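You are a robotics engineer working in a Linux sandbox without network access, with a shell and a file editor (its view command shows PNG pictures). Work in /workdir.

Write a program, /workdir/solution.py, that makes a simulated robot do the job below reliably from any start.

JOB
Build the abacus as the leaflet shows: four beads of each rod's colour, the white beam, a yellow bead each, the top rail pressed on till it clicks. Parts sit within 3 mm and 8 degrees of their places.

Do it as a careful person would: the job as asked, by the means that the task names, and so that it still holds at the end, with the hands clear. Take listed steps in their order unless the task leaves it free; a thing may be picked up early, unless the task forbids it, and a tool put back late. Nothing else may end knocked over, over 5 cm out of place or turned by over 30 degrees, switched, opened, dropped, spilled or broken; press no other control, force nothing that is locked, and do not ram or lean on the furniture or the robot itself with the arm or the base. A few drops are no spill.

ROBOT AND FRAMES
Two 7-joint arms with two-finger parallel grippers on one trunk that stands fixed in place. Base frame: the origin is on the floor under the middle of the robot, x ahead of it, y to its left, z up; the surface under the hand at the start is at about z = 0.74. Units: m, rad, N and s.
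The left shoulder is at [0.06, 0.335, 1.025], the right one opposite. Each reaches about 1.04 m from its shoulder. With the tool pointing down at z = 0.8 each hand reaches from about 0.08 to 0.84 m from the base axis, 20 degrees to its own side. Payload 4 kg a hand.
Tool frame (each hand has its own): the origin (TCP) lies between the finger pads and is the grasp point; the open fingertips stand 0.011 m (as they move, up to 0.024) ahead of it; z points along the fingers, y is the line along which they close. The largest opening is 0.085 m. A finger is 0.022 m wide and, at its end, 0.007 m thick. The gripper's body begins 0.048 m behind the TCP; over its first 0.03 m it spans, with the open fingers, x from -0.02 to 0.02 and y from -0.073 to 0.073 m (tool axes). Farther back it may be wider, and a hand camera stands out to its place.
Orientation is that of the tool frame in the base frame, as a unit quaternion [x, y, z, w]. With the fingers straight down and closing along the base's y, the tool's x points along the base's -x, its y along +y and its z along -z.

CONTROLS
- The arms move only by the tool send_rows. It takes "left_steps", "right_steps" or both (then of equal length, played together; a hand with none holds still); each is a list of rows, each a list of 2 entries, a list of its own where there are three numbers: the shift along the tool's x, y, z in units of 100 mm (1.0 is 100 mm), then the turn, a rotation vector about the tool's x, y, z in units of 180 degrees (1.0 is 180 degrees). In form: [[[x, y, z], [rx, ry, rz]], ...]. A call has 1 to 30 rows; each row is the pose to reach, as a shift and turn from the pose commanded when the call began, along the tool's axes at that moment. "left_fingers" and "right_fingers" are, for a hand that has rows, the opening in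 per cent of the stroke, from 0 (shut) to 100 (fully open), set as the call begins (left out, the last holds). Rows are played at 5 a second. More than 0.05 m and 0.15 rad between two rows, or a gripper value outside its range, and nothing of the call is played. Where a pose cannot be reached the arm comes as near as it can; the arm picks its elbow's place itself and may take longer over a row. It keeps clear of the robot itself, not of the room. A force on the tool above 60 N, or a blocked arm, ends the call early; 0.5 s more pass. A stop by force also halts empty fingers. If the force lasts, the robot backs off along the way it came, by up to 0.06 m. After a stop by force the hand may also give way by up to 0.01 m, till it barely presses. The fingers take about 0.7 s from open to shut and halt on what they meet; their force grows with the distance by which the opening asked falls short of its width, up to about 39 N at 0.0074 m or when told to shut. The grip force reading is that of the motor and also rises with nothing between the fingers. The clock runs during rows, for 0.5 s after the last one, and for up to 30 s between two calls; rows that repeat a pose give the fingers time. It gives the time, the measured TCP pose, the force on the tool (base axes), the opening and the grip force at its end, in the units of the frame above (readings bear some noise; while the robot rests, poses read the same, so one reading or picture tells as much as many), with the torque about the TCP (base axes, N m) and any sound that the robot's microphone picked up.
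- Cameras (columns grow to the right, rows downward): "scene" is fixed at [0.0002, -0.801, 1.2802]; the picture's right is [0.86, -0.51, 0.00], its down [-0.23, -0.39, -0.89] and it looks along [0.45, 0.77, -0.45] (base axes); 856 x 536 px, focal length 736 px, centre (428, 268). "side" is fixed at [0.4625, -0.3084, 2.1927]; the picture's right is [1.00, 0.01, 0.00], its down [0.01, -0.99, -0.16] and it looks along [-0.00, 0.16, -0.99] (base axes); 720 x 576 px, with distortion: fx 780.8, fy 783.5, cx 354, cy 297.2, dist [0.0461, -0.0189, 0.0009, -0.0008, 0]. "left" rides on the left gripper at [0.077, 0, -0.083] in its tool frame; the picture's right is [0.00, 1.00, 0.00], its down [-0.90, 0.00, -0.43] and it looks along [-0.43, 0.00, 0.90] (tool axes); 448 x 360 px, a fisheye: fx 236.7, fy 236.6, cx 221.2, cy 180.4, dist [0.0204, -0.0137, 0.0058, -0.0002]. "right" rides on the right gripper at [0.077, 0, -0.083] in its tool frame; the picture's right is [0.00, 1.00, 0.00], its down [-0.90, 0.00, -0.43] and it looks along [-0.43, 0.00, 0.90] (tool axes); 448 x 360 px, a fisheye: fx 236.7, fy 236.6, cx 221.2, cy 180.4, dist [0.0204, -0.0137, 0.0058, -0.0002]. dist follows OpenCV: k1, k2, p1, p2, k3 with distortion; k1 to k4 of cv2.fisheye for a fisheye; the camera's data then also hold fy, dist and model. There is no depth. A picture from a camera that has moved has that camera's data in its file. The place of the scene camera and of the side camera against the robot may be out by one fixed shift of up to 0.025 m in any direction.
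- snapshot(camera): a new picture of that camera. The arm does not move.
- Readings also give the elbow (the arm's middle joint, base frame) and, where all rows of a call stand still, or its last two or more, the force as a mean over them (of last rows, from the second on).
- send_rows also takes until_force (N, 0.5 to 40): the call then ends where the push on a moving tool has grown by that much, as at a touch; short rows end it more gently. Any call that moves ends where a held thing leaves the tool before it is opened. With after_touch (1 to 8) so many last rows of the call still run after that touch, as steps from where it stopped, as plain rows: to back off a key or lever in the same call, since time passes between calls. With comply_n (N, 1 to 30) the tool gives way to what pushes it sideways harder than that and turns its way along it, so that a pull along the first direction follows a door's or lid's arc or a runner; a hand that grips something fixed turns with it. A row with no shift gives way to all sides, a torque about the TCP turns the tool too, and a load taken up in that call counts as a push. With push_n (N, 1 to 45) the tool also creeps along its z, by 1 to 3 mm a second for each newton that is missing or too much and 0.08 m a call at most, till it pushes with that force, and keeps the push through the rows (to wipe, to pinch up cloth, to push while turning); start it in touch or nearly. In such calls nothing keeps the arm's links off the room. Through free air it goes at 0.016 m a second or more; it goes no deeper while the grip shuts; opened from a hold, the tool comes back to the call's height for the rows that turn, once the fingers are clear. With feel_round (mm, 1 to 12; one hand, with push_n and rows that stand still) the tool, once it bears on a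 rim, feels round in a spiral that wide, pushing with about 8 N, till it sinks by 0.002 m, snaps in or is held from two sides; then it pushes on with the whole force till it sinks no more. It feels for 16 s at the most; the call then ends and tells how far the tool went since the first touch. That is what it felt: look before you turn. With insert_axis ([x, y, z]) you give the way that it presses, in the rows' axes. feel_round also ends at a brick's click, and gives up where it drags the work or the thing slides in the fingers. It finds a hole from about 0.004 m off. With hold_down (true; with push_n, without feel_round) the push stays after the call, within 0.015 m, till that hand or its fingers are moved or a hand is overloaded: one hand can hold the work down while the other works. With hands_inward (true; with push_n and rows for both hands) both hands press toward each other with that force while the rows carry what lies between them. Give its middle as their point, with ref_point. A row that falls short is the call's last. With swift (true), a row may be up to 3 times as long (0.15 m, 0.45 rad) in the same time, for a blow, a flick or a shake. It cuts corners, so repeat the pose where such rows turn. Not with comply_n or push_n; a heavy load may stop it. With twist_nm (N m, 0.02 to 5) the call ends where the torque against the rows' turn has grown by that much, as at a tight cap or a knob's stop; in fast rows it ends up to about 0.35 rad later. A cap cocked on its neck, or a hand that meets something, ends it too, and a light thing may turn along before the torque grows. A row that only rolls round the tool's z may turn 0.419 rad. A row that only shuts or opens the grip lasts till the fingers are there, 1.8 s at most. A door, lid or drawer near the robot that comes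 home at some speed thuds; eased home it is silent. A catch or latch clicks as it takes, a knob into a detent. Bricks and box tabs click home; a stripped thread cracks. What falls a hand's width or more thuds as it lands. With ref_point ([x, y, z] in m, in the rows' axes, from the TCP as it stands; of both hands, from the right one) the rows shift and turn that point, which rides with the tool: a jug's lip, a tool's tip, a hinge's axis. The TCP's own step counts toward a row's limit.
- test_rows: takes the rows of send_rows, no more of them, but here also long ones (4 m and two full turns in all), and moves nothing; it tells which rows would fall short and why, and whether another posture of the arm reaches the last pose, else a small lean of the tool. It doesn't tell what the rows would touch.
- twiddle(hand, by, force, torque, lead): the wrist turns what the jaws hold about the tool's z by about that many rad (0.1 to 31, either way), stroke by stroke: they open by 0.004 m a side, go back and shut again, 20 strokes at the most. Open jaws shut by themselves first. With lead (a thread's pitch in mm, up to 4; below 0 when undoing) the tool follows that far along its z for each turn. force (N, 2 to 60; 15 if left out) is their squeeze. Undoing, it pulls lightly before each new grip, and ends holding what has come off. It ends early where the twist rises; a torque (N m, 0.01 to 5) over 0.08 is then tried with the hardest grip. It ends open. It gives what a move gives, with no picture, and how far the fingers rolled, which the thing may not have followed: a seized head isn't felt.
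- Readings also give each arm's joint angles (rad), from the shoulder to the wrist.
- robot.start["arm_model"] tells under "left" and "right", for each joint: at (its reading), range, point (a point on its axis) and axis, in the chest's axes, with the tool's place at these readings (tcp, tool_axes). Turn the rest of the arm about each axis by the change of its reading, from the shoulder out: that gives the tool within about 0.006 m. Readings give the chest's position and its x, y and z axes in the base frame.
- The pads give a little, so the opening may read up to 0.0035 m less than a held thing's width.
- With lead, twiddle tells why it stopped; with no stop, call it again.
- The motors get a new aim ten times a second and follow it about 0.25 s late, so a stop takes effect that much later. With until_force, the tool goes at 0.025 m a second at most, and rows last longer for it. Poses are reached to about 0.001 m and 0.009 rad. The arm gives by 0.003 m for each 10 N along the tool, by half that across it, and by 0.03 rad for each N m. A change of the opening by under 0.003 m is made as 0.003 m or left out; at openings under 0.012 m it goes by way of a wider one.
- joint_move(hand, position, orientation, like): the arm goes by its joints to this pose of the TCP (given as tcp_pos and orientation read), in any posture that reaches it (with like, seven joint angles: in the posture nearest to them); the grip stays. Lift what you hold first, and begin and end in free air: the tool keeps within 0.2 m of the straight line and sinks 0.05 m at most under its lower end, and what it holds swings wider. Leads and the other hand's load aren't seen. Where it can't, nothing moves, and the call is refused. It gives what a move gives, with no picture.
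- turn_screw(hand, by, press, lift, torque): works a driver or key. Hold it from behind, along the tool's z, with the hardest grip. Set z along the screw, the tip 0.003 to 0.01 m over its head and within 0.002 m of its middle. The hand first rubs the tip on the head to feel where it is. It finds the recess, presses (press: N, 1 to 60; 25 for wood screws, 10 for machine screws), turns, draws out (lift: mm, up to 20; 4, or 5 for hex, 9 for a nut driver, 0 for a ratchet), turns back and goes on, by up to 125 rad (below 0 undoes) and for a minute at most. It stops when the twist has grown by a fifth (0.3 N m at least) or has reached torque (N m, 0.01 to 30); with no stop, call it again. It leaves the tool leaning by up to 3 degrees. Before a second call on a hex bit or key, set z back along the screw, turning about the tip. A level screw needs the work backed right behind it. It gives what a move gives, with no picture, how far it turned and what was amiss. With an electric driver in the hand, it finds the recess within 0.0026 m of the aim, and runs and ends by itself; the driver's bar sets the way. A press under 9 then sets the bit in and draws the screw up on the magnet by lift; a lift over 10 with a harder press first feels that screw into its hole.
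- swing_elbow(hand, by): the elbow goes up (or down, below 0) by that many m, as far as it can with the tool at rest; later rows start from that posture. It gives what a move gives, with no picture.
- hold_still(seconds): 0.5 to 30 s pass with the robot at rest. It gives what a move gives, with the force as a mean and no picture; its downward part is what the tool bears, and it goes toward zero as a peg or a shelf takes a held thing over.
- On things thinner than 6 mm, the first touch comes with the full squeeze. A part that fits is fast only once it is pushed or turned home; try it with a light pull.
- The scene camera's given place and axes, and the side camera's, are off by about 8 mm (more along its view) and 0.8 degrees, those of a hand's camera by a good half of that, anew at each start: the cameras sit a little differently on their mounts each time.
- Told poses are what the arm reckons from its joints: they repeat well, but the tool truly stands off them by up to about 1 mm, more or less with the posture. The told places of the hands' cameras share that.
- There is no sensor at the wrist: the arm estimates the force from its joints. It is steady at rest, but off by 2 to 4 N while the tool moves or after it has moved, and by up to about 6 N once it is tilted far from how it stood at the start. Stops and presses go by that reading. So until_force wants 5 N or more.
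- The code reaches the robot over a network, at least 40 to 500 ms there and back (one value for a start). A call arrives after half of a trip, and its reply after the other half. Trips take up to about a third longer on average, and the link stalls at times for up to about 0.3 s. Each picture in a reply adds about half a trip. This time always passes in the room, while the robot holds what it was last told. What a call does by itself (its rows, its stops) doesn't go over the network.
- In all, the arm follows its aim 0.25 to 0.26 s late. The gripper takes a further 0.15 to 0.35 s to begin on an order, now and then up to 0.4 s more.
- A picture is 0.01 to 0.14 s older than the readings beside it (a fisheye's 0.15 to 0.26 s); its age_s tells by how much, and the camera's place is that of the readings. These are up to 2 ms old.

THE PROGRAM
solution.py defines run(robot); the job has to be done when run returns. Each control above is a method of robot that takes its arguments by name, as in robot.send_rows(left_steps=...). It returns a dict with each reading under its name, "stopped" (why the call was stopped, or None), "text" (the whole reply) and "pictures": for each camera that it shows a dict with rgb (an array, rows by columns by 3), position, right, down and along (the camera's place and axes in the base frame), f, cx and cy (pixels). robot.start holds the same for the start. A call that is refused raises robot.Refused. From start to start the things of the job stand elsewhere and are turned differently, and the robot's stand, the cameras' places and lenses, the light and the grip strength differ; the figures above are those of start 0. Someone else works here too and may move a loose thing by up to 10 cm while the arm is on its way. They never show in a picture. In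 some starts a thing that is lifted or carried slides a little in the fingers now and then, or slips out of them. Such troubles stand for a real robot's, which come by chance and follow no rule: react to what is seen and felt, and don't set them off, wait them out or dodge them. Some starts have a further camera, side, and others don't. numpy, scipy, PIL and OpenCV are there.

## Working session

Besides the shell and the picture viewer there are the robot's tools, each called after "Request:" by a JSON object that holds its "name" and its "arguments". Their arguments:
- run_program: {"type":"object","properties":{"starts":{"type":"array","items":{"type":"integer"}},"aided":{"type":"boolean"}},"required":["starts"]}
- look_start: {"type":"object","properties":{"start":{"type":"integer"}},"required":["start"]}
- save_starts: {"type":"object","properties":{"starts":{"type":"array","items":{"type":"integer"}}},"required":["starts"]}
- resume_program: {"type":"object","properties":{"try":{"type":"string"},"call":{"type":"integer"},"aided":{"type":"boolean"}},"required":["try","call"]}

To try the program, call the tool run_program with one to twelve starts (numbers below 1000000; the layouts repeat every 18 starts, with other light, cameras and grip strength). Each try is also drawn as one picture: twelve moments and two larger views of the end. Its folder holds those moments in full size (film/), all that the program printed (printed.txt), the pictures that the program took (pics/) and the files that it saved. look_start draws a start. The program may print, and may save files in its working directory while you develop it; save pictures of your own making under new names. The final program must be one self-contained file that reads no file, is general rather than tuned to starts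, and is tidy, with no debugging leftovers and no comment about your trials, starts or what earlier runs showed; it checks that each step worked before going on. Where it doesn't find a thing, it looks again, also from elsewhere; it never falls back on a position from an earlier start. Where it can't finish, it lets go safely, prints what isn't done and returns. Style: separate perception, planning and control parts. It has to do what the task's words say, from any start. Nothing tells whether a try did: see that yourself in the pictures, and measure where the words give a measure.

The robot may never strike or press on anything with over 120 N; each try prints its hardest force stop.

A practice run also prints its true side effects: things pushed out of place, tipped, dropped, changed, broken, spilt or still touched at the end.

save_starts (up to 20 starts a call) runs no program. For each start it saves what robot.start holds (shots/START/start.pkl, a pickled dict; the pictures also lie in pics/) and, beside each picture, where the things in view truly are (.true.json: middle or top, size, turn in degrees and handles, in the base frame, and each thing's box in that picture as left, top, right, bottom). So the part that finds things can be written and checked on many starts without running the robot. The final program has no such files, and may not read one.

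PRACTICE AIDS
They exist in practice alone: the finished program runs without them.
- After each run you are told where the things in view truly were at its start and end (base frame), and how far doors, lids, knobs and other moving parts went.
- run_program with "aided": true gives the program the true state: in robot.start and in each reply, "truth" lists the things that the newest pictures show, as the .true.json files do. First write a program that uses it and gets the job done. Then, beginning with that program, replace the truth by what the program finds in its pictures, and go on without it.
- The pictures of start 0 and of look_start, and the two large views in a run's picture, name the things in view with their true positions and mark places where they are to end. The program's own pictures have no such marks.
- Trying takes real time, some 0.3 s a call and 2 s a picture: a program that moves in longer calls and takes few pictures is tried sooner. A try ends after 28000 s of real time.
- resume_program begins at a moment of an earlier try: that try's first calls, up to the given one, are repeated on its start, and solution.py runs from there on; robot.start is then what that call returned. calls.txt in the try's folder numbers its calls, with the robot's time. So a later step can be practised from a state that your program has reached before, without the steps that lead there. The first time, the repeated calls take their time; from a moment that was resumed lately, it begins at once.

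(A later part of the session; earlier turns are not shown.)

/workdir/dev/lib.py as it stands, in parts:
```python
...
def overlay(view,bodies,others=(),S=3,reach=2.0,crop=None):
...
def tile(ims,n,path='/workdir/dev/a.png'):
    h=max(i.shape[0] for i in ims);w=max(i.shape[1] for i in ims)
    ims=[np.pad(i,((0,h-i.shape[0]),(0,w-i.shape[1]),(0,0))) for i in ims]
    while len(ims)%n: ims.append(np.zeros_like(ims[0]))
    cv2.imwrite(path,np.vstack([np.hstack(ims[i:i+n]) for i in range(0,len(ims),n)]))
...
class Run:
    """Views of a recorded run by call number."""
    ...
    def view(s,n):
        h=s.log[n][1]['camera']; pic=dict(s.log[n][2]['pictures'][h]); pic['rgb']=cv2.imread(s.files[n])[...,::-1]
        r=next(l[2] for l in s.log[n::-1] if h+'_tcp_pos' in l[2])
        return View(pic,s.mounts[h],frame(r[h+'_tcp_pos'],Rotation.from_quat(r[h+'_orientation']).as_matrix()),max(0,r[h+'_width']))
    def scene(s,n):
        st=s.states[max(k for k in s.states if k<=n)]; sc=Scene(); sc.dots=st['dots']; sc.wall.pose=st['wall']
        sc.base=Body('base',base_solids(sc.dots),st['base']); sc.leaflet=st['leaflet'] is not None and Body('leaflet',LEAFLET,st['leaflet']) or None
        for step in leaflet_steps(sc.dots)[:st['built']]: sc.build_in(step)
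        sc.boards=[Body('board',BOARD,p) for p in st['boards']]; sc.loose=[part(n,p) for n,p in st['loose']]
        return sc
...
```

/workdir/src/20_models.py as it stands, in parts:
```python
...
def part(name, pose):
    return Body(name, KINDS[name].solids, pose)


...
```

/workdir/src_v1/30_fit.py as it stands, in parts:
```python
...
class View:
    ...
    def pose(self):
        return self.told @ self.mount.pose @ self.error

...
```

```bash
cd /workdir && cat src/50_scene.py dev/dev.py dev/lib.py dev/brief.py dev/mkresume.py dev/build.sh
```

```text
def on_table(pose):
    return upright((*pose[:2, 3], TABLE_Z), yaw_of(pose))


def upside_up(body):
    """Gives a part that is the same both ways up the pose in which its z points upward; a bead gets no spin."""
    if is_bead(body.name):
        body.pose = frame(body.place, turn_between(UP, body.pose[:3, 2] * np.sign(body.pose[2, 2])))
    elif body.name == "beam" and body.pose[2, 2] < 0:
        body.pose = body.pose @ SIDES[2]
    return body


def lying_pose(body, boards):
    """The pose in which the table and the boards bear a part that lies at this place and yaw, with this side up."""
    side = side_facing(body.name, body.pose)
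    width, height = section(body.name, side)
    level = upright(body.place * [1, 1, 0], yaw_of(body.pose))
    length, width = (0.013, 0.013) if is_bead(body.name) else (BAR_LENGTH, width)
    foot = np.array(list(itertools.product(np.linspace(-length, length, 41), np.linspace(-width, width, 14), [0]))) / 2
    floor = np.full(len(foot), TABLE_Z)
    for board in boards:
        on_board = np.abs(apply(inverse(board.pose) @ level, foot)[:, :2]) < board.solids[0].high[:2]
        floor[on_board.all(axis=1)] = TABLE_Z + BOARD_THICKNESS
    z, along, across = linprog([1, 0, 0], -np.c_[np.ones(len(foot)), foot[:, :2]], -floor, bounds=(None, None)).x
    normal = unit([-along, -across, 1])
    return level @ frame(UP * (z + height / 2 / normal[2]), turn_between(UP, normal)) @ inverse(SIDES[side])


class Scene:
    """What is known of the table, kept up to date from the hands' pictures."""

    NEAREST_WALL = 0.55

    def __init__(self):
        self.table = Body("table", TABLE, frame(UP * TABLE_Z))
        self.wall = Body("wall", WALL, frame(Y * self.NEAREST_WALL))
        self.base = self.leaflet = self.dots = None
        self.boards, self.loose, self.built = [], [], []

    @property
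    def standing(self):
        return [body for body in (self.base, self.leaflet) if body]

    @property
    def floors(self):
        return [self.table] + self.boards

    def obstacles(self, but=None):
        return [body for body in self.standing + [self.wall] + self.loose if body is not but]

    def parts(self, name):
        return [body for body in self.loose if body.name == name]

    def seated(self, step):
        return part(step.name, self.base.pose @ step.seat)

    def place_base(self, views):
        """Searches the views for the base; tells whether it was found."""
        found = find_base(views, self.base.cargo if self.base else [], [self.leaflet] if self.leaflet else [])
        if found is None or self.dots not in (None, found[1]):
            return False
        if self.base is None:
            self.dots = found[1]
            self.base = Body("base", base_solids(self.dots), found[0].pose)
        self.base.pose = found[0].pose
        return True

    def place_room(self, views):
        self.leaflet = find_leaflet(views) or self.leaflet
        edge = find_table_edge(views)
        if edge:
            self.wall.pose = frame(Y * max(edge, self.NEAREST_WALL))

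    def calibrate(self, views):
        """Fits the cameras' mounts to the base and the beads, which all views must show in the same places."""
        beads = [bead.expect(6 * MM, 6 * MM, 10 * DEG, 0.01) for bead in find_beads(views, self.standing, [])]
        self.base.expect(6 * MM, 0.2 * MM, 0.1 * DEG, 2 * DEG, on_table(self.base.pose))
        fit([self.base] + beads, views, self.standing[1:], (7, 5, 3, 2, 1.5, 1.5), calibrate=True)

    def take_stock(self, views):
        """Finds the boards and all loose parts anew."""
        self.boards = find_boards(views, self.standing) or self.boards
        self.loose = []
        self._discover(views, TABLE_AREA)

    def search(self, views, place, radius):
        """Finds the loose parts round a place anew."""
        self.loose = [body for body in self.loose if flat_distance(body.place, place) > radius]
        self._discover(views, around(place, radius + 0.1))

    def _discover(self, views, area, held=()):
        """Adds the parts that show in an area; with several views also the beads that lie on the base or the beam."""
        for name in ("beam", "rail"):
            if name not in self.built + [body.name for body in self.loose + list(held)]:
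                bar = find_bar(name, views, self.standing, area)
                self.loose += [self._rested(bar, views)] if bar else []
        floors = [(area, TABLE_Z)]
        if len(views) > 1 and self.built:
            tops = [PLATE_TOP] + [POST_TOP + KINDS["beam"].height] * ("beam" in self.built)
            floors += [(around(self.base.place, 0.13), TABLE_Z + top) for top in tops]
        for area, floor in floors:
            beads = find_beads(views, self.standing, self.loose, area, floor)
            self.loose += [self._rested(bead, views) for bead in beads]

    def _rested(self, body, views):
        """Fits a part as it would lie on the table and the boards, if that suits the pictures."""
        free = upside_up(body).pose
        if is_bead(body.name) and tilt_of(free) > 8 * DEG:
            return body
        nearest = showing(body, views, self.standing, 3)
        least = match(body, nearest, self.standing)[1] - 0.2
        for _ in range(2):
            body.expect(3 * MM, 0.02 * MM, 0.01 * DEG, 2 * DEG, lying_pose(body, self.boards))
            share = fit_and_rate(body, nearest, self.standing, (3, 2, 1.5))
        if share < least or abs(body.place[2] - free[2, 3]) > 5 * MM:
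            body.pose = free
        return holes_down(upside_up(body), views, self.standing)

    def check_base(self, view, others=()):
        """Refits the base to one view: True if it shows in its place, False if it does not, None if out of sight."""
        base, before = self.base, self.base.pose
        others = [*others, *self.standing[1:]]
        if match(base, [view], others)[0] < 300:
            return None
        base.expect(2 * MM, 0.3 * MM, 0.1 * DEG, 0.5 * DEG, on_table(before))
        if fit_and_rate(base, [view], others, (3, 2, 1.5)) > 0.5:
            return True
        base.pose = before
        return False

    def still_there(self, body, view):
        """Whether a close view shows a loose part where it was; refits it in its own plane."""
        before = body.pose
        axes = (before @ SIDES[side_facing(body.name, before, -view.hand.pose[:3, 2])])[:3, :3]
        body.expect_along(axes, np.array([2, 2, 0.05]) * MM, np.array([0.05, 0.05, 1]) * DEG)
        share = fit_and_rate(body, [view], self.obstacles(body), (7, 4, 2.5, 1.5))
        return share > 0.4 and offset(before, body.pose)[0] < 4 * MM

    def review(self, views, place, radius, held=()):
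        """Brings the parts round a place up to date: refits them, drops those that are gone and adds new ones."""
        for board in self.boards:
            if flat_distance(board.place, place) < 0.2 + radius:
                fit([board.expect(MM, 0.1 * MM, 0.01 * DEG, 0.3 * DEG)], views, self.obstacles(), (3, 2, 1.5))
        for body in list(self.loose):
            extent = 0 if is_bead(body.name) else BAR_LENGTH / 2
            others = self.obstacles(body) + list(held)
            if flat_distance(body.place, place) < radius + extent and showing(body, views[-1:], others):
                tilt = 8 * DEG if is_bead(body.name) else 2 * DEG
                fit([body.expect(5 * MM, 2 * MM, tilt, 3 * DEG)], views, others, (6, 4, 2.5, 1.5))
                if match(body, views[-1:], others)[1] > 0.5:
                    self._rested(body, views)
                else:
                    self.loose.remove(body)
        self._discover(views[-1:], around(place, radius + 0.1), held)

    def shows_seated(self, step, view):
        """Whether the view shows the step's part in its seat."""
        body = self.seated(step)
        if is_bead(step.name):
            return bead_shows(body, view, [self.base] + self.loose) > 0.4
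        share = fit_and_rate(body.expect(MM, MM, 0.5 * DEG, 0.5 * DEG), [view], [self.base], (2.5, 1.5))
        distance, angle = offset(body.pose, body.prior)
        return share > 0.5 and distance < 3 * MM and angle < 4 * DEG

    def build_in(self, step):
        self.base.cargo += [solid.moved(step.seat) for solid in KINDS[step.name].solids if not solid.mark]
        self.built.append(step.name)


# ---- development only ----
import pickle, time, traceback
np.set_printoptions(precision=3, suppress=True, linewidth=200)
LOG = []; DBG = open('debug.txt', 'w'); _print = print
def dbg(*a): _print(*a, file=DBG, flush=True)
def print(*a): _print(*a); dbg('##', *a)
class Recorder:
    def __init__(s, robot): s.robot, s.start, s.Refused, s.n = robot, robot.start, robot.Refused, 0; LOG.append(('start', {}, robot.start))
    def __getattr__(s, name):
        def call(**kw):
            r = getattr(s.robot, name)(**kw); s.n += 1; LOG.append((name, kw, r))
            if name != 'snapshot':
                h = kw.get('hand') or ('left' if 'left_steps' in kw else 'right')
                dbg(f'[{s.n}]', name, h, len(kw.get(h + '_steps', ())), {k: v for k, v in kw.items() if k.endswith(('fingers', 'force', '_n'))}, 't', r['clock'], r[h + '_tcp_pos'], 'q', np.round(r[h + '_joint angles'], 2).tolist(), 'ey', r[h + '_elbow'][1], 'w', r[h + '_width'], 'F', r[h + '_force'],
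                    [l[:90] for l in r['text'].split('\n') if not l.startswith(('left', 'right', 'chest', 'clock', 'stops so'))])
            else:
                dbg(f'[{s.n}] snap', kw['camera']); sc = BUILDER[0].scene
                if sc.base: STATES[s.n] = dict(dots=sc.dots, wall=sc.wall.pose, base=sc.base.pose, leaflet=sc.leaflet and sc.leaflet.pose, built=len(sc.built), boards=[b.pose for b in sc.boards], loose=[(b.name, b.pose) for b in sc.loose], mounts={h.name: h.mount.pose for h in BUILDER[0].hands}, holds={h.name: (h.held, h.hold) for h in BUILDER[0].hands})
            return r
        return call
def _pose(p): return f'{(p[:3, 3] / MM).round(1)} yaw {yaw_of(p) / DEG:.1f} tilt {tilt_of(p) / DEG:.1f}'
def _after(owner, name, say):
    old = getattr(owner, name) if not isinstance(owner, dict) else owner[name]
    def new(*a, **k):
        t = time.process_time(); r = old(*a, **k); dbg('   ', name, f'{time.process_time() - t:.1f}s', say(r, *a)); return r
    if isinstance(owner, dict): owner[name] = new
    else: setattr(owner, name, new)
_after(Scene, 'take_stock', lambda r, s, v: ''.join(f'\n      {b.name} {_pose(b.pose)}' for b in s.standing + [s.wall] + s.boards + s.loose))
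_after(Scene, 'calibrate', lambda r, s, v: [((m.pose[:3, 3] / MM).round(1), (rotvec(m.pose[:3, :3]) / DEG).round(2)) for m in {id(x.mount): x.mount for x in v}.values()])
_after(Scene, 'check_base', lambda r, s, v, o=(): f'{r} {_pose(s.base.pose)} {np.round(match(s.base, [v], list(o) + s.standing[1:]), 2)}')
_after(Scene, 'review', lambda r, s, v, p, *a: f'n={len(s.loose)} ' + '; '.join(f'{b.name} {_pose(b.pose)}' for b in s.loose if flat_distance(b.place, p) < 0.02))
_after(Scene, 'shows_seated', lambda r, s, st, v: f'{st.title} {r} {np.round(bead_shows(part(st.name, s.base.pose @ st.seat), v, [s.base] + s.loose) if is_bead(st.name) else match(part(st.name, s.base.pose @ st.seat), [v], [s.base]), 2)}')
_after(globals(), 'find_in_hand', lambda r, b, v, o: f'{r:.2f} {(apply(inverse(v[0].hand.pose), b.place) / MM).round(1)} axis {(v[0].hand.pose[:3, :3].T @ b.pose[:3, 2] / DEG).round(1)[:2]} {_pose(b.pose)}')
_after(Builder, 'choose_grip', lambda g, *a: f'{g.hand.name} cost {g.cost:.2f} open {g.opening:.3f} {g.body.name} {_pose(g.body.pose)} yaw/lean {np.round(np.hstack(yaw_and_lean(g.tool)) / DEG)} hold {(inverse(g.tool) @ g.body.pose)[:3, 3].round(4) / MM} {((inverse(g.tool) @ g.body.pose)[:2, 2] / DEG).round()}')
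_after(Builder, 'line_up', lambda p, *a: p and f'cost {p.cost:.2f} lift {p.lift / MM:.0f} yaw/lean {np.round(np.hstack(yaw_and_lean(p.tool)) / DEG)}')
_after(Scene, 'still_there', lambda r, s, b, v: f'{r} {_pose(b.pose)} {np.round(match(b, [v], s.obstacles(b)), 2)}')
_after(Planner, 'resting', lambda p, *a: p is not None and _pose(p))
BUILDER = []; STATES = {}; _init = Builder.__init__
def _new_init(self, robot): _init(self, robot); BUILDER.append(self)
Builder.__init__ = _new_init
_run = run
def run(robot):
    try: _run(Recorder(robot))
    except Exception: dbg(traceback.format_exc()); raise
    finally:
        for _, _, r in LOG[1:]:
            for p in r.get('pictures', {}).values(): p['rgb'] = None
        pickle.dump(LOG, open('log.pkl', 'wb')); pickle.dump(STATES, open('states.pkl', 'wb'))
_after(Scene, 'search', lambda r, s, v, p, *a: f'n={len(s.loose)} ' + '; '.join(f'{b.name} {_pose(b.pose)}' for b in s.loose if flat_distance(b.place, p) < 0.25))
_after(Planner, 'handover', lambda p, *a: p and f'{p.cost:.2f} {_pose(p.offer)} taking {_pose(p.taking)}')
_after(globals(), 'holes_show', lambda r, b, f, v, o: f'{f} {r:.2f}')
import pickle,glob,json,time,sys
for _f in sorted(glob.glob('/workdir/src/[1-8]*.py')): exec(compile(open(_f).read(),_f,'exec'))
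np.set_printoptions(precision=2,suppress=True,linewidth=200)
def overlay(view,bodies,others=(),S=3,reach=2.0,crop=None):
    im=cv2.resize(view.rgb[...,::-1].clip(0,255).astype('uint8'),None,fx=S,fy=S,interpolation=cv2.INTER_CUBIC)
    for b in bodies:
        t=Trace(view,b,list(bodies)+list(others),reach)
        for p,n,o,s in zip(t.pixels,t.normals,t.offsets,t.strengths):
            q=(p+0.5)*S-0.5
            cv2.circle(im,tuple(np.round(q*16).astype(int)),14,(0,255,0) if s>0.15 and abs(o)<1 else ((0,200,255) if s>0.15 else (255,0,255)),-1,cv2.LINE_AA,4)
    if crop: im=im[crop[1]*S:crop[3]*S,crop[0]*S:crop[2]*S]
    return im
def tile(ims,n,path='/workdir/dev/a.png'):
    h=max(i.shape[0] for i in ims);w=max(i.shape[1] for i in ims)
    ims=[np.pad(i,((0,h-i.shape[0]),(0,w-i.shape[1]),(0,0))) for i in ims]
    while len(ims)%n: ims.append(np.zeros_like(ims[0]))
    cv2.imwrite(path,np.vstack([np.hstack(ims[i:i+n]) for i in range(0,len(ims),n)]))
def truth(start):
    th={}
    for f in glob.glob(f'/workdir/shots/{start%18}/pics/*.true.json'):
        for t in json.load(open(f))['things']: th[(t['name'],tuple(t['centre']))]=t
    return list(th.values())
import re,os
class Run:
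    """Views of a recorded run by call number."""
    def __init__(s,name):
        s.dir=glob.glob(f'/workdir/runs/{name}*')[0]; s.log=pickle.load(open(s.dir+'/log.pkl','rb')); s.start=s.log[0][2]
        s.text=open(s.dir+'/debug.txt').read(); s.mounts={'left':Mount(),'right':Mount()}
        if os.path.exists(s.dir+'/states.pkl'): s.states=pickle.load(open(s.dir+'/states.pkl','rb'))
        else: s.states={}
        m=re.search(r'calibrate \S+ (.*)',s.text)
        if m:
            for h,(p,r) in zip(('left','right'),eval(m.group(1),{'array':np.array})): s.mounts[h].pose=frame(p*MM,turn(r*DEG))
        if s.states:
            for h,p in s.states[max(s.states)]['mounts'].items(): s.mounts[h].pose=p
        files=[f for f in sorted(glob.glob(s.dir+'/pics/*.png'),key=lambda f:int(os.path.basename(f).split('_')[0])) if not os.path.basename(f).startswith('000')]
        s.snaps=[i for i,l in enumerate(s.log) if l[0]=='snapshot']; s.files=dict(zip(s.snaps,files))
    def view(s,n):
        h=s.log[n][1]['camera']; pic=dict(s.log[n][2]['pictures'][h]); pic['rgb']=cv2.imread(s.files[n])[...,::-1]
        r=next(l[2] for l in s.log[n::-1] if h+'_tcp_pos' in l[2])
        return View(pic,s.mounts[h],frame(r[h+'_tcp_pos'],Rotation.from_quat(r[h+'_orientation']).as_matrix()),max(0,r[h+'_width']))
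    def scene(s,n):
        st=s.states[max(k for k in s.states if k<=n)]; sc=Scene(); sc.dots=st['dots']; sc.wall.pose=st['wall']
        sc.base=Body('base',base_solids(sc.dots),st['base']); sc.leaflet=st['leaflet'] is not None and Body('leaflet',LEAFLET,st['leaflet']) or None
        for step in leaflet_steps(sc.dots)[:st['built']]: sc.build_in(step)
        sc.boards=[Body('board',BOARD,p) for p in st['boards']]; sc.loose=[part(n,p) for n,p in st['loose']]
        return sc
def crop_at(view,point,w=40,h=40):
    u,v=view.project(np.array([point]))[0].round().astype(int); u=np.clip(u,w,view.width-w); v=np.clip(v,h,view.height-h); return (u-w,v-h,u+w,v+h)
import sys,re,glob
f=glob.glob(f'/workdir/runs/{sys.argv[1]}*/debug.txt')[0]; pat=sys.argv[2] if len(sys.argv)>2 else r'##|swing|False|shows_seated|resting'
n=''
for l in open(f):
    m=re.match(r'\[(\d+)\]',l)
    if m: n=m.group(1)
    if re.search(pat,l): print((l if m else f'({n})'+l[2:] if l.startswith('  ') else f'({n}) '+l).rstrip()[:int(sys.argv[3]) if len(sys.argv)>3 else 200])
"""mkresume.py RUN CALL [extra dev files]: builds a solution.py that goes on from that call of that run."""
import sys,base64,subprocess
exec(open('/workdir/dev/lib.py').read())
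r=Run(sys.argv[1]); n=int(sys.argv[2]); st=dict(r.states[max(k for k in r.states if k<=n)])
last=next(l[2] for l in r.log[n::-1] if l[0]!='snapshot')
start={k:v for k,v in r.start.items() if k!='pictures'}
blob=base64.b64encode(pickle.dumps((start,st))).decode()
open('/workdir/dev/resume.py','w').write(f'''
import base64
_START, _ST = pickle.loads(base64.b64decode("{blob}"))
def PRELUDE(self): pass
def _resumed(self):
    sc = self.scene; st = _ST; sc.dots = st['dots']; sc.wall.pose = st['wall']
    sc.base = Body('base', base_solids(sc.dots), st['base']); sc.leaflet = Body('leaflet', LEAFLET, st['leaflet'])
    self.steps = leaflet_steps(sc.dots)
    for _ in range(st['built']): sc.build_in(self.steps.pop(0))
    sc.boards = [Body('board', BOARD, p) for p in st['boards']]; sc.loose = [part(n, p) for n, p in st['loose']]
    for h in self.hands:
        h.mount.pose = st['mounts'][h.name]; h.held, h.hold = st['holds'][h.name]
        h._read(self.robot.hold_still(seconds=0.5))
    PRELUDE(self)
    while self.steps and self.do_step(self.steps[0]): self.scene.build_in(self.steps.pop(0))
Builder.build = _resumed
_rinit = Recorder.__init__
def _rnew(s, robot): _rinit(s, robot); s.start = _START; LOG[0] = ('start', {{}}, _START)
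Recorder.__init__ = _rnew
''')
subprocess.run(['sh','/workdir/dev/build.sh','dev','resume']+sys.argv[3:])
#!/bin/sh
cd /workdir; cat src/[1-8]*.py > solution.py
for f in "$@"; do cat dev/$f.py >> solution.py; done
python -c "import ast;ast.parse(open('solution.py').read())"; wc -l solution.py
```

```bash
cd /workdir && python dev/brief.py 014_start9 '##|choose_grip|find_in_hand|line_up|resting|still_there' 190 | head -150
```

```text
(46)  choose_grip 2.0s left cost 0.97 open 0.049 red [784.8 268.5 757. ] yaw -0.0 tilt 0.0 yaw/lean [135.   0.  12.   0.] hold [-0.   0.  17.4] [12.  0.]
(48)  choose_grip 0.1s left cost 0.79 open 0.049 red [784.8 269.2 757. ] yaw 0.0 tilt 0.0 yaw/lean [135.   0.  12.   0.] hold [ 0.   0.  17.4] [12. -0.]
(50)  choose_grip 0.1s left cost 0.79 open 0.049 red [784.8 268.9 757. ] yaw 0.0 tilt 0.0 yaw/lean [135.   0.  12.   0.] hold [ 0.   0.  17.4] [12.  0.]
(52)  still_there 0.1s True [784.7 268.8 757. ] yaw -0.0 tilt 0.0 [500.5    0.85]
(56)  find_in_hand 0.4s 0.87 [ 0.  -0.4 17.8] axis [11.9  0.3] [676.9  -0.6 938.1] yaw 144.8 tilt 0.3
(56)  line_up 0.6s cost 0.35 lift 70 yaw/lean [145.  -0.  12.   0.]
(61)  choose_grip 0.9s left cost 0.91 open 0.049 red [ 637.4 -134.1  757. ] yaw -0.0 tilt 0.0 yaw/lean [150.  -0.  12.   0.] hold [ 0.   0.  17.4] [12.  0.]
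(63)  choose_grip 0.0s left cost 0.90 open 0.049 red [ 638.7 -135.2  757. ] yaw 0.0 tilt 0.0 yaw/lean [150.   0.  12.   0.] hold [-0.  -0.  17.4] [12.  0.]
(65)  choose_grip 0.0s left cost 0.90 open 0.049 red [ 637.9 -134.5  757. ] yaw 0.0 tilt 0.0 yaw/lean [150.   0.  12.   0.] hold [ 0.   0.  17.4] [12. -0.]
(67)  still_there 0.0s True [ 637.4 -134.7  757. ] yaw -0.0 tilt 0.0 [497.59   0.84]
(71)  find_in_hand 0.3s 0.88 [-0.8 -0.2 17.5] axis [10.9 -0.1] [678.9  -0.  939.2] yaw 145.2 tilt 1.2
(71)  line_up 0.5s cost 0.06 lift 52 yaw/lean [145.   0.  11.   0.]
(78)  choose_grip 0.4s right cost 2.89 open 0.049 red [652.8 210.3 757. ] yaw 0.0 tilt 0.0 yaw/lean [-150.    0.   24.    0.] hold [ 0.  -0.  20.4] [23.  0.]
(81)  choose_grip 0.1s right cost 2.62 open 0.049 red [651.6 210.6 757. ] yaw 0.0 tilt 0.0 yaw/lean [-150.    0.   24.    0.] hold [ 0.   0.  18.9] [23.  0.]
(83)  choose_grip 0.1s right cost 2.62 open 0.049 red [651.2 210.9 757. ] yaw 0.0 tilt 0.0 yaw/lean [-150.    0.   24.    0.] hold [ 0.   0.  18.9] [23.  0.]
(85)  still_there 0.0s True [651.1 210.9 757. ] yaw 0.0 tilt 0.0 [513.19   0.82]
(89)  find_in_hand 0.3s 0.97 [-0.   0.1 19.5] axis [40.6 -0.8] [677.3  -1.  938.3] yaw 160.3 tilt 21.5
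(91)  find_in_hand 0.0s 0.99 [-0.5  0.2 19.4] axis [39.2 -0.9] [677.7  -0.2 940.4] yaw 160.0 tilt 2.0
(91)  line_up 0.5s cost 1.02 lift 61 yaw/lean [160.   1.  43.   0.]
(93) ## red bead 3: it met the tip of a rod.
(95)  find_in_hand 0.3s 0.98 [ 0.4  0.5 18.9] axis [41.5 -0.9] [678.4  -0.4 942. ] yaw 160.5 tilt 3.2
(95)  line_up 0.5s cost 1.16 lift 61 yaw/lean [160.   1.  46.   0.]
(97) ## red bead 3: it met the tip of a rod.
(99)  find_in_hand 0.0s 0.98 [-0.   0.5 19.6] axis [39.2 -1.8] [677.2   0.  941. ] yaw 160.3 tilt 3.5
(99)  line_up 0.2s cost 1.02 lift 61 yaw/lean [159.   2.  43.   0.]
(101) ## red bead 3: it met the tip of a rod.
(103)  find_in_hand 0.0s 0.97 [ 0.   0.7 19.1] axis [39.3 -2. ] [678.   -0.1 941.8] yaw 159.7 tilt 0.4
(103)  line_up 0.2s cost 1.02 lift 61 yaw/lean [159.   2.  43.   0.]
(105) ## red bead 3: it met the tip of a rod.
(107)  find_in_hand 0.0s 0.97 [ 0.3  0.3 18.9] axis [39.9 -2.4] [678.2  -0.1 941.7] yaw 160.2 tilt 1.1
(107)  line_up 0.1s cost 1.19 lift 64 yaw/lean [159.   3.  44.   0.]
(109) ## red bead 3: it met the tip of a rod.
(111)  find_in_hand 0.1s 0.99 [ 0.6  0.5 18.4] axis [40.6 -2.5] [678.2  -0.3 942.5] yaw 144.8 tilt 0.7
(111)  line_up 0.2s cost 1.24 lift 64 yaw/lean [144.   3.  45.   0.]
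(113) ## red bead 3: it met the tip of a rod.
(115)  find_in_hand 0.0s 0.97 [ 0.9  0.6 18.7] axis [40.2 -3.2] [677.1   0.3 942.3] yaw 159.7 tilt 0.8
(115)  line_up 0.2s cost 1.21 lift 64 yaw/lean [159.   4.  45.   0.]
(117) ## red bead 3: it met the tip of a rod.
(119)  find_in_hand 0.0s 0.97 [ 0.9  0.5 18.3] axis [40.1 -3.3] [678.2   0.3 943.5] yaw 159.6 tilt 0.1
(119)  line_up 0.2s cost 1.20 lift 64 yaw/lean [159.   4.  44.   0.]
(121) ## red bead 3: it met the tip of a rod.
(123)  find_in_hand 0.1s 0.97 [ 0.7  0.3 18.4] axis [40.2 -3.6] [678.2   0.  943. ] yaw 145.3 tilt 0.3
(123)  line_up 0.2s cost 1.23 lift 64 yaw/lean [144.   4.  45.   0.]
(129)  choose_grip 0.2s left cost 4.00 open 0.049 red [633.3 401.7 757. ] yaw -0.0 tilt 0.0 yaw/lean [180.   0.   0.   0.] hold [ 0.  -0.  15.9] [ 0. -0.]
(132)  choose_grip 0.2s left cost 4.00 open 0.049 red [632.6 401.6 757. ] yaw -0.0 tilt 0.0 yaw/lean [180.   0.   0.   0.] hold [ 0.   0.  15.9] [-0.  0.]
(134)  choose_grip 0.2s left cost 4.00 open 0.049 red [632.5 401.6 757. ] yaw 0.0 tilt 0.0 yaw/lean [180.   0.  -0.   0.] hold [ 0.   0.  15.9] [ 0. -0.]
(136)  still_there 0.1s True [632.4 401.5 757. ] yaw 0.1 tilt 0.0 [482.72   0.85]
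(138)  line_up 0.0s None
(138)  resting 0.3s [455.3 400.1 765.7] yaw -0.0 tilt 179.7
(140)  find_in_hand 0.1s 0.98 [ 1.   0.8 15.4] axis [-0.1 -0.1] [455.7 399.8 939.4] yaw -180.0 tilt 0.4
(140)  resting 0.2s [454.  400.7 764.4] yaw 0.0 tilt 179.8
(144)  choose_grip 2.9s left cost 4.00 open 0.049 red [455.6 399.8 749. ] yaw 0.0 tilt 0.0 yaw/lean [-180.    0.    0.    0.] hold [ 0.   0.  15.9] [0. 0.]
(146)  choose_grip 0.2s left cost 4.00 open 0.049 red [455.9 400.2 749. ] yaw 0.0 tilt 0.0 yaw/lean [180.   0.  -0.   0.] hold [ 0.   0.  15.9] [-0. -0.]
(148)  choose_grip 0.1s left cost 4.00 open 0.049 red [455.6 400.1 749. ] yaw 0.0 tilt 0.0 yaw/lean [180.   0.  -0.   0.] hold [ 0.   0.  15.9] [-0. -0.]
(150)  still_there 0.1s True [455.9 399.8 749. ] yaw 0.0 tilt 0.0 [481.94   0.87]
(152)  line_up 0.0s None
(152)  resting 0.2s [454.7 399.9 765. ] yaw -0.0 tilt 179.7
(156)  choose_grip 3.7s left cost 4.00 open 0.049 red [455.4 400.2 749. ] yaw 0.0 tilt 0.0 yaw/lean [-180.    0.    0.    0.] hold [ 0.   0.  15.9] [0. 0.]
(158)  choose_grip 0.1s left cost 4.00 open 0.049 red [455.  399.7 749. ] yaw 0.0 tilt 0.0 yaw/lean [180.   0.  -0.   0.] hold [ 0.   0.  15.9] [ 0. -0.]
(160)  choose_grip 0.1s left cost 4.00 open 0.049 red [454.9 399.4 749. ] yaw 0.0 tilt 0.0 yaw/lean [180.   0.  -0.   0.] hold [ 0.   0.  15.9] [-0.  0.]
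(162)  still_there 0.0s True [454.9 399.4 749. ] yaw -0.0 tilt 0.0 [481.     0.87]
(164)  line_up 0.0s None
(164)  resting 0.2s [455.2 400.1 765.2] yaw -0.0 tilt 179.7
(168)  choose_grip 2.4s left cost 4.00 open 0.049 red [455.3 399.9 749. ] yaw 0.0 tilt 0.0 yaw/lean [-180.    0.    0.    0.] hold [ 0.   0.  15.9] [0. 0.]
(170)  choose_grip 0.1s left cost 4.00 open 0.049 red [455.3 399.8 749. ] yaw 0.0 tilt 0.0 yaw/lean [180.   0.  -0.   0.] hold [ 0.   0.  15.9] [-0.  0.]
(172)  choose_grip 0.1s left cost 4.00 open 0.049 red [455.4 399.6 749. ] yaw 0.0 tilt 0.0 yaw/lean [180.   0.  -0.   0.] hold [ 0.   0.  15.9] [ 0. -0.]
(174)  still_there 0.0s False [455.4 399.6 749. ] yaw 0.0 tilt 0.0 [481.54   0.  ]
(184) ## red bead 4: it does not show between the fingers.
(184)  choose_grip 3.1s left cost 4.37 open 0.049 red [412.8 320.2 749. ] yaw 0.0 tilt 0.0 yaw/lean [105.   0.  -0.   0.] hold [-0.   0.  15.9] [-0.  0.]
(186)  choose_grip 0.1s left cost 4.36 open 0.049 red [412.8 320.3 749. ] yaw -0.0 tilt 0.0 yaw/lean [105.   0.  -0.   0.] hold [ 0.  -0.  15.9] [-0. -0.]
(188)  choose_grip 0.2s left cost 4.36 open 0.049 red [412.9 320.3 749. ] yaw 0.0 tilt 0.0 yaw/lean [105.   0.  -0.   0.] hold [ 0.   0.  15.9] [0. 0.]
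(190)  still_there 0.0s True [412.7 320.  749. ] yaw 0.0 tilt 0.0 [483.49   0.88]
(192)  line_up 0.0s None
(192)  resting 0.2s [455.1 400.  765.2] yaw 0.0 tilt 179.8
(194)  find_in_hand 0.1s 0.97 [ 0.6  0.7 15.9] axis [ 0.2 -0.1] [455.5 399.2 939.1] yaw -179.8 tilt 0.5
(194)  resting 0.2s [454.4 400.7 764.9] yaw -0.0 tilt 179.7
(198)  choose_grip 3.9s left cost 4.17 open 0.049 red [455.5 400.6 749. ] yaw 0.0 tilt 0.0 yaw/lean [-120.    0.    0.    0.] hold [ 0.   0.  15.9] [0. 0.]
(200)  choose_grip 0.1s left cost 4.02 open 0.049 red [455.2 400.5 749. ] yaw 0.0 tilt 0.0 yaw/lean [-120.    0.    0.    0.] hold [ 0.   0.  15.9] [0. 0.]
(202)  choose_grip 0.1s left cost 4.02 open 0.049 red [455.1 400.  749. ] yaw -0.0 tilt 0.0 yaw/lean [-120.    0.   -0.    0.] hold [ 0.   0.  15.9] [-0.  0.]
(204)  still_there 0.0s True [455.2 400.2 749. ] yaw 0.0 tilt 0.0 [486.61   0.76]
(206)  line_up 0.0s None
(206)  resting 0.2s [454.7 399.9 764.9] yaw -0.0 tilt 179.7
(210)  choose_grip 4.6s left cost 4.17 open 0.049 red [455.5 399.8 749. ] yaw -0.0 tilt 0.0 yaw/lean [-120.    0.    0.    0.] hold [ 0.   0.  15.9] [0. 0.]
(212)  choose_grip 0.2s left cost 4.02 open 0.049 red [457.4 399.2 749. ] yaw 0.0 tilt 0.0 yaw/lean [-120.    0.    0.    0.] hold [ 0.   0.  15.9] [-0.  0.]
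(214)  choose_grip 0.2s left cost 4.02 open 0.049 red [457.  398.8 749. ] yaw 0.0 tilt 0.0 yaw/lean [-120.    0.   -0.    0.] hold [ 0.  -0.  15.9] [-0.  0.]
(216)  still_there 0.0s True [456.8 398.9 749. ] yaw 0.0 tilt 0.0 [485.75   0.78]
(218)  line_up 0.0s None
(218)  resting 0.2s [454.8 400.  765. ] yaw 0.0 tilt 179.9
(222)  choose_grip 3.3s left cost 4.17 open 0.049 red [455.4 400.7 749. ] yaw 0.0 tilt 0.0 yaw/lean [-120.    0.    0.    0.] hold [ 0.   0.  15.9] [0. 0.]
(224)  choose_grip 0.2s left cost 4.02 open 0.049 red [456.7 399.6 749. ] yaw -0.0 tilt 0.0 yaw/lean [-120.    0.    0.    0.] hold [ 0.   0.  15.9] [-0.  0.]
(226)  choose_grip 0.2s left cost 4.02 open 0.049 red [456.7 399.4 749. ] yaw 0.0 tilt 0.0 yaw/lean [-120.    0.    0.    0.] hold [ 0.   0.  15.9] [0. 0.]
(228)  still_there 0.1s True [456.6 399.5 749. ] yaw 0.0 tilt 0.0 [484.51   0.75]
(230)  line_up 0.0s None
(230)  resting 0.2s [454.7 400.  765.5] yaw -0.0 tilt 179.9
(234)  choose_grip 4.0s left cost 4.17 open 0.049 red [454.6 399.6 749. ] yaw 0.0 tilt 0.0 yaw/lean [-120.    0.    0.    0.] hold [ 0.   0.  15.9] [0. 0.]
(236)  choose_grip 0.2s left cost 4.02 open 0.049 red [456.7 398.9 749. ] yaw 0.0 tilt 0.0 yaw/lean [-120.    0.    0.    0.] hold [ 0.   0.  15.9] [0. 0.]
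(238)  choose_grip 0.2s left cost 4.02 open 0.049 red [456.6 399.  749. ] yaw 0.0 tilt 0.0 yaw/lean [-120.    0.    0.    0.] hold [ 0.   0.  15.9] [-0.  0.]
(240)  still_there 0.1s True [456.5 398.7 749. ] yaw 0.0 tilt 0.0 [483.32   0.76]
(242)  line_up 0.0s None
(242)  resting 0.2s [455.2 400.  765.8] yaw -0.0 tilt 179.6
(246)  choose_grip 3.9s left cost 4.17 open 0.049 red [455.1 399.7 749. ] yaw 0.0 tilt 0.0 yaw/lean [-120.    0.    0.    0.] hold [ 0.   0.  15.9] [0. 0.]
(248)  choose_grip 0.1s left cost 4.02 open 0.049 red [456.8 399.3 749. ] yaw 0.0 tilt 0.0 yaw/lean [-120.    0.    0.    0.] hold [ 0.  -0.  15.9] [-0. -0.]
(250)  choose_grip 0.2s left cost 4.02 open 0.049 red [457.3 399.2 749. ] yaw -0.0 tilt 0.0 yaw/lean [-120.    0.    0.    0.] hold [-0.   0.  15.9] [ 0. -0.]
(252)  still_there 0.1s True [457.2 399.2 749. ] yaw 0.0 tilt 0.0 [483.98   0.78]
(254)  line_up 0.0s None
(254)  resting 0.2s [455.4 400.1 764.7] yaw -0.0 tilt 179.8
(258)  choose_grip 3.2s left cost 4.17 open 0.049 red [455.  399.7 749. ] yaw -0.0 tilt 0.0 yaw/lean [-120.    0.    0.    0.] hold [ 0.   0.  15.9] [0. 0.]
(260)  choose_grip 0.1s left cost 4.02 open 0.049 red [456.5 399.4 749. ] yaw -0.0 tilt 0.0 yaw/lean [-120.    0.    0.    0.] hold [ 0.   0.  15.9] [ 0. -0.]
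(262)  choose_grip 0.1s left cost 4.02 open 0.049 red [456.4 399.1 749. ] yaw 0.0 tilt 0.0 yaw/lean [-120.    0.    0.    0.] hold [ 0.   0.  15.9] [ 0. -0.]
(264)  still_there 0.0s True [456.3 398.8 749. ] yaw 0.0 tilt 0.0 [486.8    0.73]
(266)  line_up 0.0s None
(266)  resting 0.2s [455.1 400.  764.4] yaw 0.0 tilt 179.9
(270)  choose_grip 2.7s left cost 4.17 open 0.049 red [455. 400. 749.] yaw 0.0 tilt 0.0 yaw/lean [-120.    0.    0.    0.] hold [ 0.   0.  15.9] [0. 0.]
(272)  choose_grip 0.1s left cost 4.02 open 0.049 red [456.7 399.4 749. ] yaw -0.0 tilt 0.0 yaw/lean [-120.    0.    0.    0.] hold [ 0.   0.  15.9] [-0.  0.]
(274)  choose_grip 0.1s left cost 4.02 open 0.049 red [456.5 399.  749. ] yaw 0.0 tilt 0.0 yaw/lean [-120.    0.    0.    0.] hold [ 0.   0.  15.9] [-0. -0.]
(276)  still_there 0.0s True [456.2 398.6 749. ] yaw 0.1 tilt 0.0 [485.68   0.75]
(278)  line_up 0.0s None
(278)  resting 0.2s [455.2 400.  765.3] yaw 0.0 tilt 179.8
(282)  choose_grip 4.5s left cost 4.17 open 0.049 red [454.7 400.  749. ] yaw 0.0 tilt 0.0 yaw/lean [-120.    0.    0.    0.] hold [ 0.   0.  15.9] [0. 0.]
(284)  choose_grip 0.2s left cost 4.02 open 0.049 red [456.9 399.6 749. ] yaw 0.0 tilt 0.0 yaw/lean [-120.    0.    0.    0.] hold [ 0.   0.  15.9] [0. 0.]
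(286)  choose_grip 0.1s left cost 4.02 open 0.049 red [456.8 399.2 749. ] yaw 0.0 tilt 0.0 yaw/lean [-120.    0.    0.    0.] hold [ 0.  -0.  15.9] [0. 0.]
(288)  still_there 0.1s True [457.  399.1 749. ] yaw 0.1 tilt 0.0 [484.19   0.75]
(290)  line_up 0.0s None
(290)  resting 0.2s [455.3 400.  765. ] yaw -0.0 tilt 179.9
(294)  choose_grip 2.2s left cost 4.17 open 0.049 red [455.1 399.5 749. ] yaw -0.0 tilt 0.0 yaw/lean [-120.    0.    0.    0.] hold [ 0.   0.  15.9] [0. 0.]
(296)  choose_grip 0.1s left cost 4.02 open 0.049 red [456.6 398.8 749. ] yaw -0.0 tilt 0.0 yaw/lean [-120.    0.    0.    0.] hold [ 0.   0.  15.9] [0. 0.]
(298)  choose_grip 0.1s left cost 4.02 open 0.049 red [456.5 398.5 749. ] yaw 0.0 tilt 0.0 yaw/lean [-120.    0.    0.    0.] hold [ 0.   0.  15.9] [ 0. -0.]
(300)  still_there 0.0s True [456.7 398.5 749. ] yaw 0.1 tilt 0.0 [486.33   0.76]
(302)  line_up 0.0s None
(302)  resting 0.2s [454.6 400.  765.3] yaw 0.0 tilt 179.9
(309) ## Not done: red bead 4, blue bead 1, blue bead 2, blue bead 3, blue bead 4, green bead 1, green bead 2, green bead 3, green bead 4, white beam, yellow bead on the red rod, yellow bead
```

```bash
cd /workdir && awk '/^\[88\]/,/^\[128\]/' runs/014_start9/debug.txt | cut -c1-330
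```

```text
[88] send_rows right 12 {} t 206.7 [0.67, 0.0019, 0.9562] q [0.77, 0.84, 0.29, 0.95, 0.13, 1.13, -0.99] ey -0.1151 w 0.036 F [0.6, 1.2, 0.2] []
[89] snap right
    find_in_hand 0.3s 0.97 [-0.   0.1 19.5] axis [40.6 -0.8] [677.3  -1.  938.3] yaw 160.3 tilt 21.5
    check_base 0.0s True [641.1  26.  740.1] yaw 145.2 tilt 0.1 [434.51   0.91]
[90] send_rows right 4 {} t 208.6 [0.665, 0.0043, 0.9544] q [1.1, 0.82, 0.58, 1.32, 0.41, 0.72, -1.37] ey -0.057 w 0.036 F [0.1, 1.7, -0.8] []
[91] snap right
    find_in_hand 0.0s 0.99 [-0.5  0.2 19.4] axis [39.2 -0.9] [677.7  -0.2 940.4] yaw 160.0 tilt 2.0
    check_base 0.0s True [640.5  25.8 740. ] yaw 145.1 tilt 0.0 [330.73   0.93]
    line_up 0.5s cost 1.02 lift 61 yaw/lean [160.   1.  43.   0.]
[92] send_rows right 19 {'until_force': 7} t 211.7 [0.6647, 0.0047, 0.9303] q [1.07, 0.84, 0.56, 1.33, 0.39, 0.7, -1.36] ey -0.0549 w 0.036 F [-0.8, 3.1, 1.6] ['stopped in row 8 (right hand): the force on the tool changed by as much as was asked; the ']
[93] send_rows right 2 {} t 212.7 [0.6662, 0.0044, 0.9554] q [1.06, 0.81, 0.55, 1.3, 0.38, 0.75, -1.33] ey -0.0641 w 0.036 F [1.6, 1.2, 0.5] []
## red bead 3: it met the tip of a rod.
[94] send_rows right 2 {} t 213.8 [0.6661, 0.0044, 0.9555] q [1.06, 0.81, 0.55, 1.3, 0.38, 0.75, -1.33] ey -0.0641 w 0.036 F [1.6, 1.1, 0.6] []
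[95] snap right
    find_in_hand 0.3s 0.98 [ 0.4  0.5 18.9] axis [41.5 -0.9] [678.4  -0.4 942. ] yaw 160.5 tilt 3.2
    check_base 0.0s True [640.8  25.7 740.1] yaw 145.1 tilt 0.0 [369.27   0.94]
    line_up 0.5s cost 1.16 lift 61 yaw/lean [160.   1.  46.   0.]
[96] send_rows right 19 {'until_force': 7} t 217.3 [0.6644, 0.0046, 0.9304] q [1.13, 0.86, 0.62, 1.36, 0.42, 0.66, -1.43] ey -0.0421 w 0.036 F [0.9, 0.7, 1.8] ['stopped in row 8 (right hand): the force on the tool changed by as much as was asked; the ']
[97] send_rows right 2 {} t 218.3 [0.6652, 0.0047, 0.955] q [1.12, 0.83, 0.61, 1.33, 0.42, 0.71, -1.4] ey -0.0501 w 0.036 F [0.4, 2.1, -0.1] []
## red bead 3: it met the tip of a rod.
[98] send_rows right 2 {} t 219.3 [0.6639, 0.0051, 0.9545] q [1.12, 0.83, 0.61, 1.34, 0.42, 0.7, -1.4] ey -0.0511 w 0.036 F [0.5, 2.3, 0.1] []
[99] snap right
    find_in_hand 0.0s 0.98 [-0.   0.5 19.6] axis [39.2 -1.8] [677.2   0.  941. ] yaw 160.3 tilt 3.5
    check_base 0.0s True [640.8  25.7 740. ] yaw 145.0 tilt 0.0 [321.65   0.9 ]
    line_up 0.2s cost 1.02 lift 61 yaw/lean [159.   2.  43.   0.]
[100] send_rows right 19 {'until_force': 7} t 222.8 [0.6633, 0.0053, 0.927] q [1.08, 0.84, 0.56, 1.35, 0.38, 0.68, -1.38] ey -0.0538 w 0.036 F [-0.6, 1.5, 2.2] ['stopped in row 10 (right hand): the force on the tool changed by as much as was asked; the']
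[101] send_rows right 2 {} t 223.8 [0.6649, 0.0051, 0.9559] q [1.07, 0.8, 0.56, 1.32, 0.38, 0.73, -1.34] ey -0.0651 w 0.036 F [0.8, 1.8, -0.4] []
## red bead 3: it met the tip of a rod.
[102] send_rows right 2 {} t 224.9 [0.6658, 0.0046, 0.9557] q [1.07, 0.81, 0.56, 1.31, 0.38, 0.74, -1.34] ey -0.0651 w 0.036 F [-0.3, 1.8, 0.3] []
[103] snap right
    find_in_hand 0.0s 0.97 [ 0.   0.7 19.1] axis [39.3 -2. ] [678.   -0.1 941.8] yaw 159.7 tilt 0.4
    check_base 0.0s True [640.3  25.5 740.1] yaw 145.0 tilt 0.0 [377.39   0.94]
    line_up 0.2s cost 1.02 lift 61 yaw/lean [159.   2.  43.   0.]
[104] send_rows right 19 {'until_force': 7} t 228.2 [0.6651, 0.0041, 0.9306] q [1.07, 0.84, 0.56, 1.34, 0.38, 0.68, -1.37] ey -0.0558 w 0.036 F [0.5, 1.1, 2.8] ['stopped in row 9 (right hand): the force on the tool changed by as much as was asked; the ']
[105] send_rows right 2 {} t 229.2 [0.6674, 0.0026, 0.956] q [1.06, 0.8, 0.56, 1.31, 0.38, 0.73, -1.34] ey -0.0658 w 0.036 F [0.6, 1.5, 0.6] []
## red bead 3: it met the tip of a rod.
[106] send_rows right 2 {} t 230.2 [0.6658, 0.0042, 0.9553] q [1.07, 0.8, 0.56, 1.31, 0.38, 0.73, -1.34] ey -0.0649 w 0.036 F [0.5, 2.0, 1.5] []
[107] snap right
    find_in_hand 0.0s 0.97 [ 0.3  0.3 18.9] axis [39.9 -2.4] [678.2  -0.1 941.7] yaw 160.2 tilt 1.1
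    check_base 0.0s True [640.7  25.9 740.1] yaw 145.0 tilt 0.0 [374.59   0.9 ]
    line_up 0.1s cost 1.19 lift 64 yaw/lean [159.   3.  44.   0.]
[108] send_rows right 18 {'until_force': 7} t 233.8 [0.6632, 0.0047, 0.9263] q [1.1, 0.85, 0.59, 1.37, 0.39, 0.65, -1.41] ey -0.0492 w 0.036 F [-2.7, 0.3, 0.8] ['stopped in row 10 (right hand): the force on the tool changed by as much as was asked; the']
[109] send_rows right 2 {} t 234.9 [0.6648, 0.002, 0.9561] q [1.09, 0.8, 0.58, 1.35, 0.39, 0.7, -1.37] ey -0.062 w 0.036 F [-0.3, -0.2, 0.5] []
## red bead 3: it met the tip of a rod.
[110] send_rows right 4 {} t 236.3 [0.6673, 0.0074, 0.9552] q [1.08, 0.95, 0.62, 1.05, 0.3, 1.04, -1.5] ey -0.031 w 0.036 F [1.7, 1.3, 1.1] []
[111] snap right
    find_in_hand 0.1s 0.99 [ 0.6  0.5 18.4] axis [40.6 -2.5] [678.2  -0.3 942.5] yaw 144.8 tilt 0.7
    check_base 0.1s True [640.5  26.1 740.1] yaw 145.0 tilt 0.1 [426.01   0.87]
    line_up 0.2s cost 1.24 lift 64 yaw/lean [144.   3.  45.   0.]
[112] send_rows right 18 {'until_force': 7} t 239.6 [0.6675, 0.0085, 0.9303] q [1.09, 0.97, 0.63, 1.09, 0.3, 0.98, -1.54] ey -0.0231 w 0.036 F [-1.1, 1.1, 2.4] ['stopped in row 8 (right hand): the force on the tool changed by as much as was asked; the ']
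[113] send_rows right 2 {} t 240.6 [0.6664, 0.0091, 0.9554] q [1.09, 0.95, 0.63, 1.07, 0.31, 1.02, -1.51] ey -0.028 w 0.036 F [0.0, 1.0, 0.0] []
## red bead 3: it met the tip of a rod.
[114] send_rows right 4 {} t 242.0 [0.6641, 0.0051, 0.9549] q [1.11, 0.82, 0.61, 1.35, 0.4, 0.69, -1.4] ey -0.0561 w 0.036 F [1.2, 2.7, 0.5] []
[115] snap right
    find_in_hand 0.0s 0.97 [ 0.9  0.6 18.7] axis [40.2 -3.2] [677.1   0.3 942.3] yaw 159.7 tilt 0.8
    check_base 0.0s True [640.7  25.6 740.1] yaw 145.0 tilt 0.0 [368.55   0.89]
    line_up 0.2s cost 1.21 lift 64 yaw/lean [159.   4.  45.   0.]
[116] send_rows right 18 {'until_force': 7} t 245.5 [0.6631, 0.0044, 0.9264] q [1.11, 0.85, 0.61, 1.39, 0.39, 0.62, -1.42] ey -0.048 w 0.036 F [-1.6, 1.1, 2.4] ['stopped in row 9 (right hand): the force on the tool changed by as much as was asked; the ']
[117] send_rows right 2 {} t 246.5 [0.6663, 0.004, 0.9566] q [1.09, 0.81, 0.59, 1.34, 0.38, 0.7, -1.37] ey -0.0609 w 0.036 F [0.1, 1.1, 1.6] []
## red bead 3: it met the tip of a rod.
[118] send_rows right 2 {} t 247.5 [0.6655, 0.0048, 0.956] q [1.09, 0.81, 0.59, 1.34, 0.38, 0.7, -1.37] ey -0.0609 w 0.036 F [0.7, 1.4, 1.9] []
[119] snap right
    find_in_hand 0.0s 0.97 [ 0.9  0.5 18.3] axis [40.1 -3.3] [678.2   0.3 943.5] yaw 159.6 tilt 0.1
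    check_base 0.0s True [640.7  26.  740.1] yaw 145.0 tilt 0.0 [384.28   0.93]
    line_up 0.2s cost 1.20 lift 64 yaw/lean [159.   4.  44.   0.]
[120] send_rows right 18 {'until_force': 7} t 250.8 [0.6644, 0.0045, 0.9278] q [1.1, 0.84, 0.6, 1.38, 0.39, 0.63, -1.41] ey -0.0511 w 0.036 F [-2.5, 0.4, 1.3] ['stopped in row 9 (right hand): the force on the tool changed by as much as was asked; the ']
[121] send_rows right 2 {} t 251.9 [0.6653, 0.0047, 0.9566] q [1.1, 0.8, 0.6, 1.36, 0.39, 0.67, -1.38] ey -0.061 w 0.036 F [1.1, 1.3, -0.7] []
## red bead 3: it met the tip of a rod.
[122] send_rows right 4 {} t 253.3 [0.667, 0.0073, 0.9556] q [1.09, 0.94, 0.63, 1.08, 0.29, 1.0, -1.51] ey -0.031 w 0.036 F [0.1, 1.8, 1.0] []
[123] snap right
    find_in_hand 0.1s 0.97 [ 0.7  0.3 18.4] axis [40.2 -3.6] [678.2   0.  943. ] yaw 145.3 tilt 0.3
    check_base 0.0s True [640.3  26.2 740. ] yaw 145.0 tilt 0.1 [385.06   0.95]
    line_up 0.2s cost 1.23 lift 64 yaw/lean [144.   4.  45.   0.]
[124] send_rows right 18 {'until_force': 7} t 257.6 [0.6643, 0.0078, 0.9166] q [1.11, 0.98, 0.64, 1.14, 0.29, 0.92, -1.57] ey -0.0192 w 0.036 F [0.2, 1.6, 1.3] ['stopped in row 13 (right hand): the force on the tool changed by as much as was asked; the']
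[125] send_rows right 16 {'until_force': 10} t 261.4 [0.6648, 0.008, 0.888] q [1.11, 1.02, 0.64, 1.16, 0.29, 0.88, -1.6] ey -0.01 w 0.036 F [0.5, -1.6, 1.6] []
[126] send_rows right 2 {'right_fingers': 54.11764705882352} t 262.8 [0.6648, 0.0081, 0.8881] q [1.11, 1.02, 0.64, 1.16, 0.29, 0.88, -1.6] ey -0.01 w 0.0462 F [1.5, 0.2, 0.7] []
[127] send_rows right 3 {} t 264.0 [0.6654, 0.0077, 0.9554] q [1.1, 0.93, 0.64, 1.09, 0.29, 1.0, -1.52] ey -0.0298 w 0.0462 F [0.0, 0.0, -2.0] []
[128] send_rows right 8 {} t 266.2 [0.6198, -0.0808, 0.9521] q [0.51, 0.81, 0.23, 0.95, -0.17, 1.41, -0.93] ey -0.1849 w 0.0462 F [0.4, 0.1, 1.2] []
```

```bash
cd /workdir && cat > dev/t30.py <<'E'
exec(open('/workdir/dev/lib.py').read())
r=Run('014_start9'); ims=[]
for n in (89,91,95,123):
    v=r.view(n); sc=r.scene(n+3); st=r.states[min(k for k in r.states if k>n)]
    held=part('red',v.hand.pose@st['holds']['right'][1]) if st['holds']['right'][0] else part('red',v.hand.pose@r.states[n]['holds']['right'][1])
    ims.append(overlay(v,[held,sc.base],S=3,crop=(110,90,340,300)))
tile(ims,2)
E
python dev/t30.py
```

```text
(no output)
```

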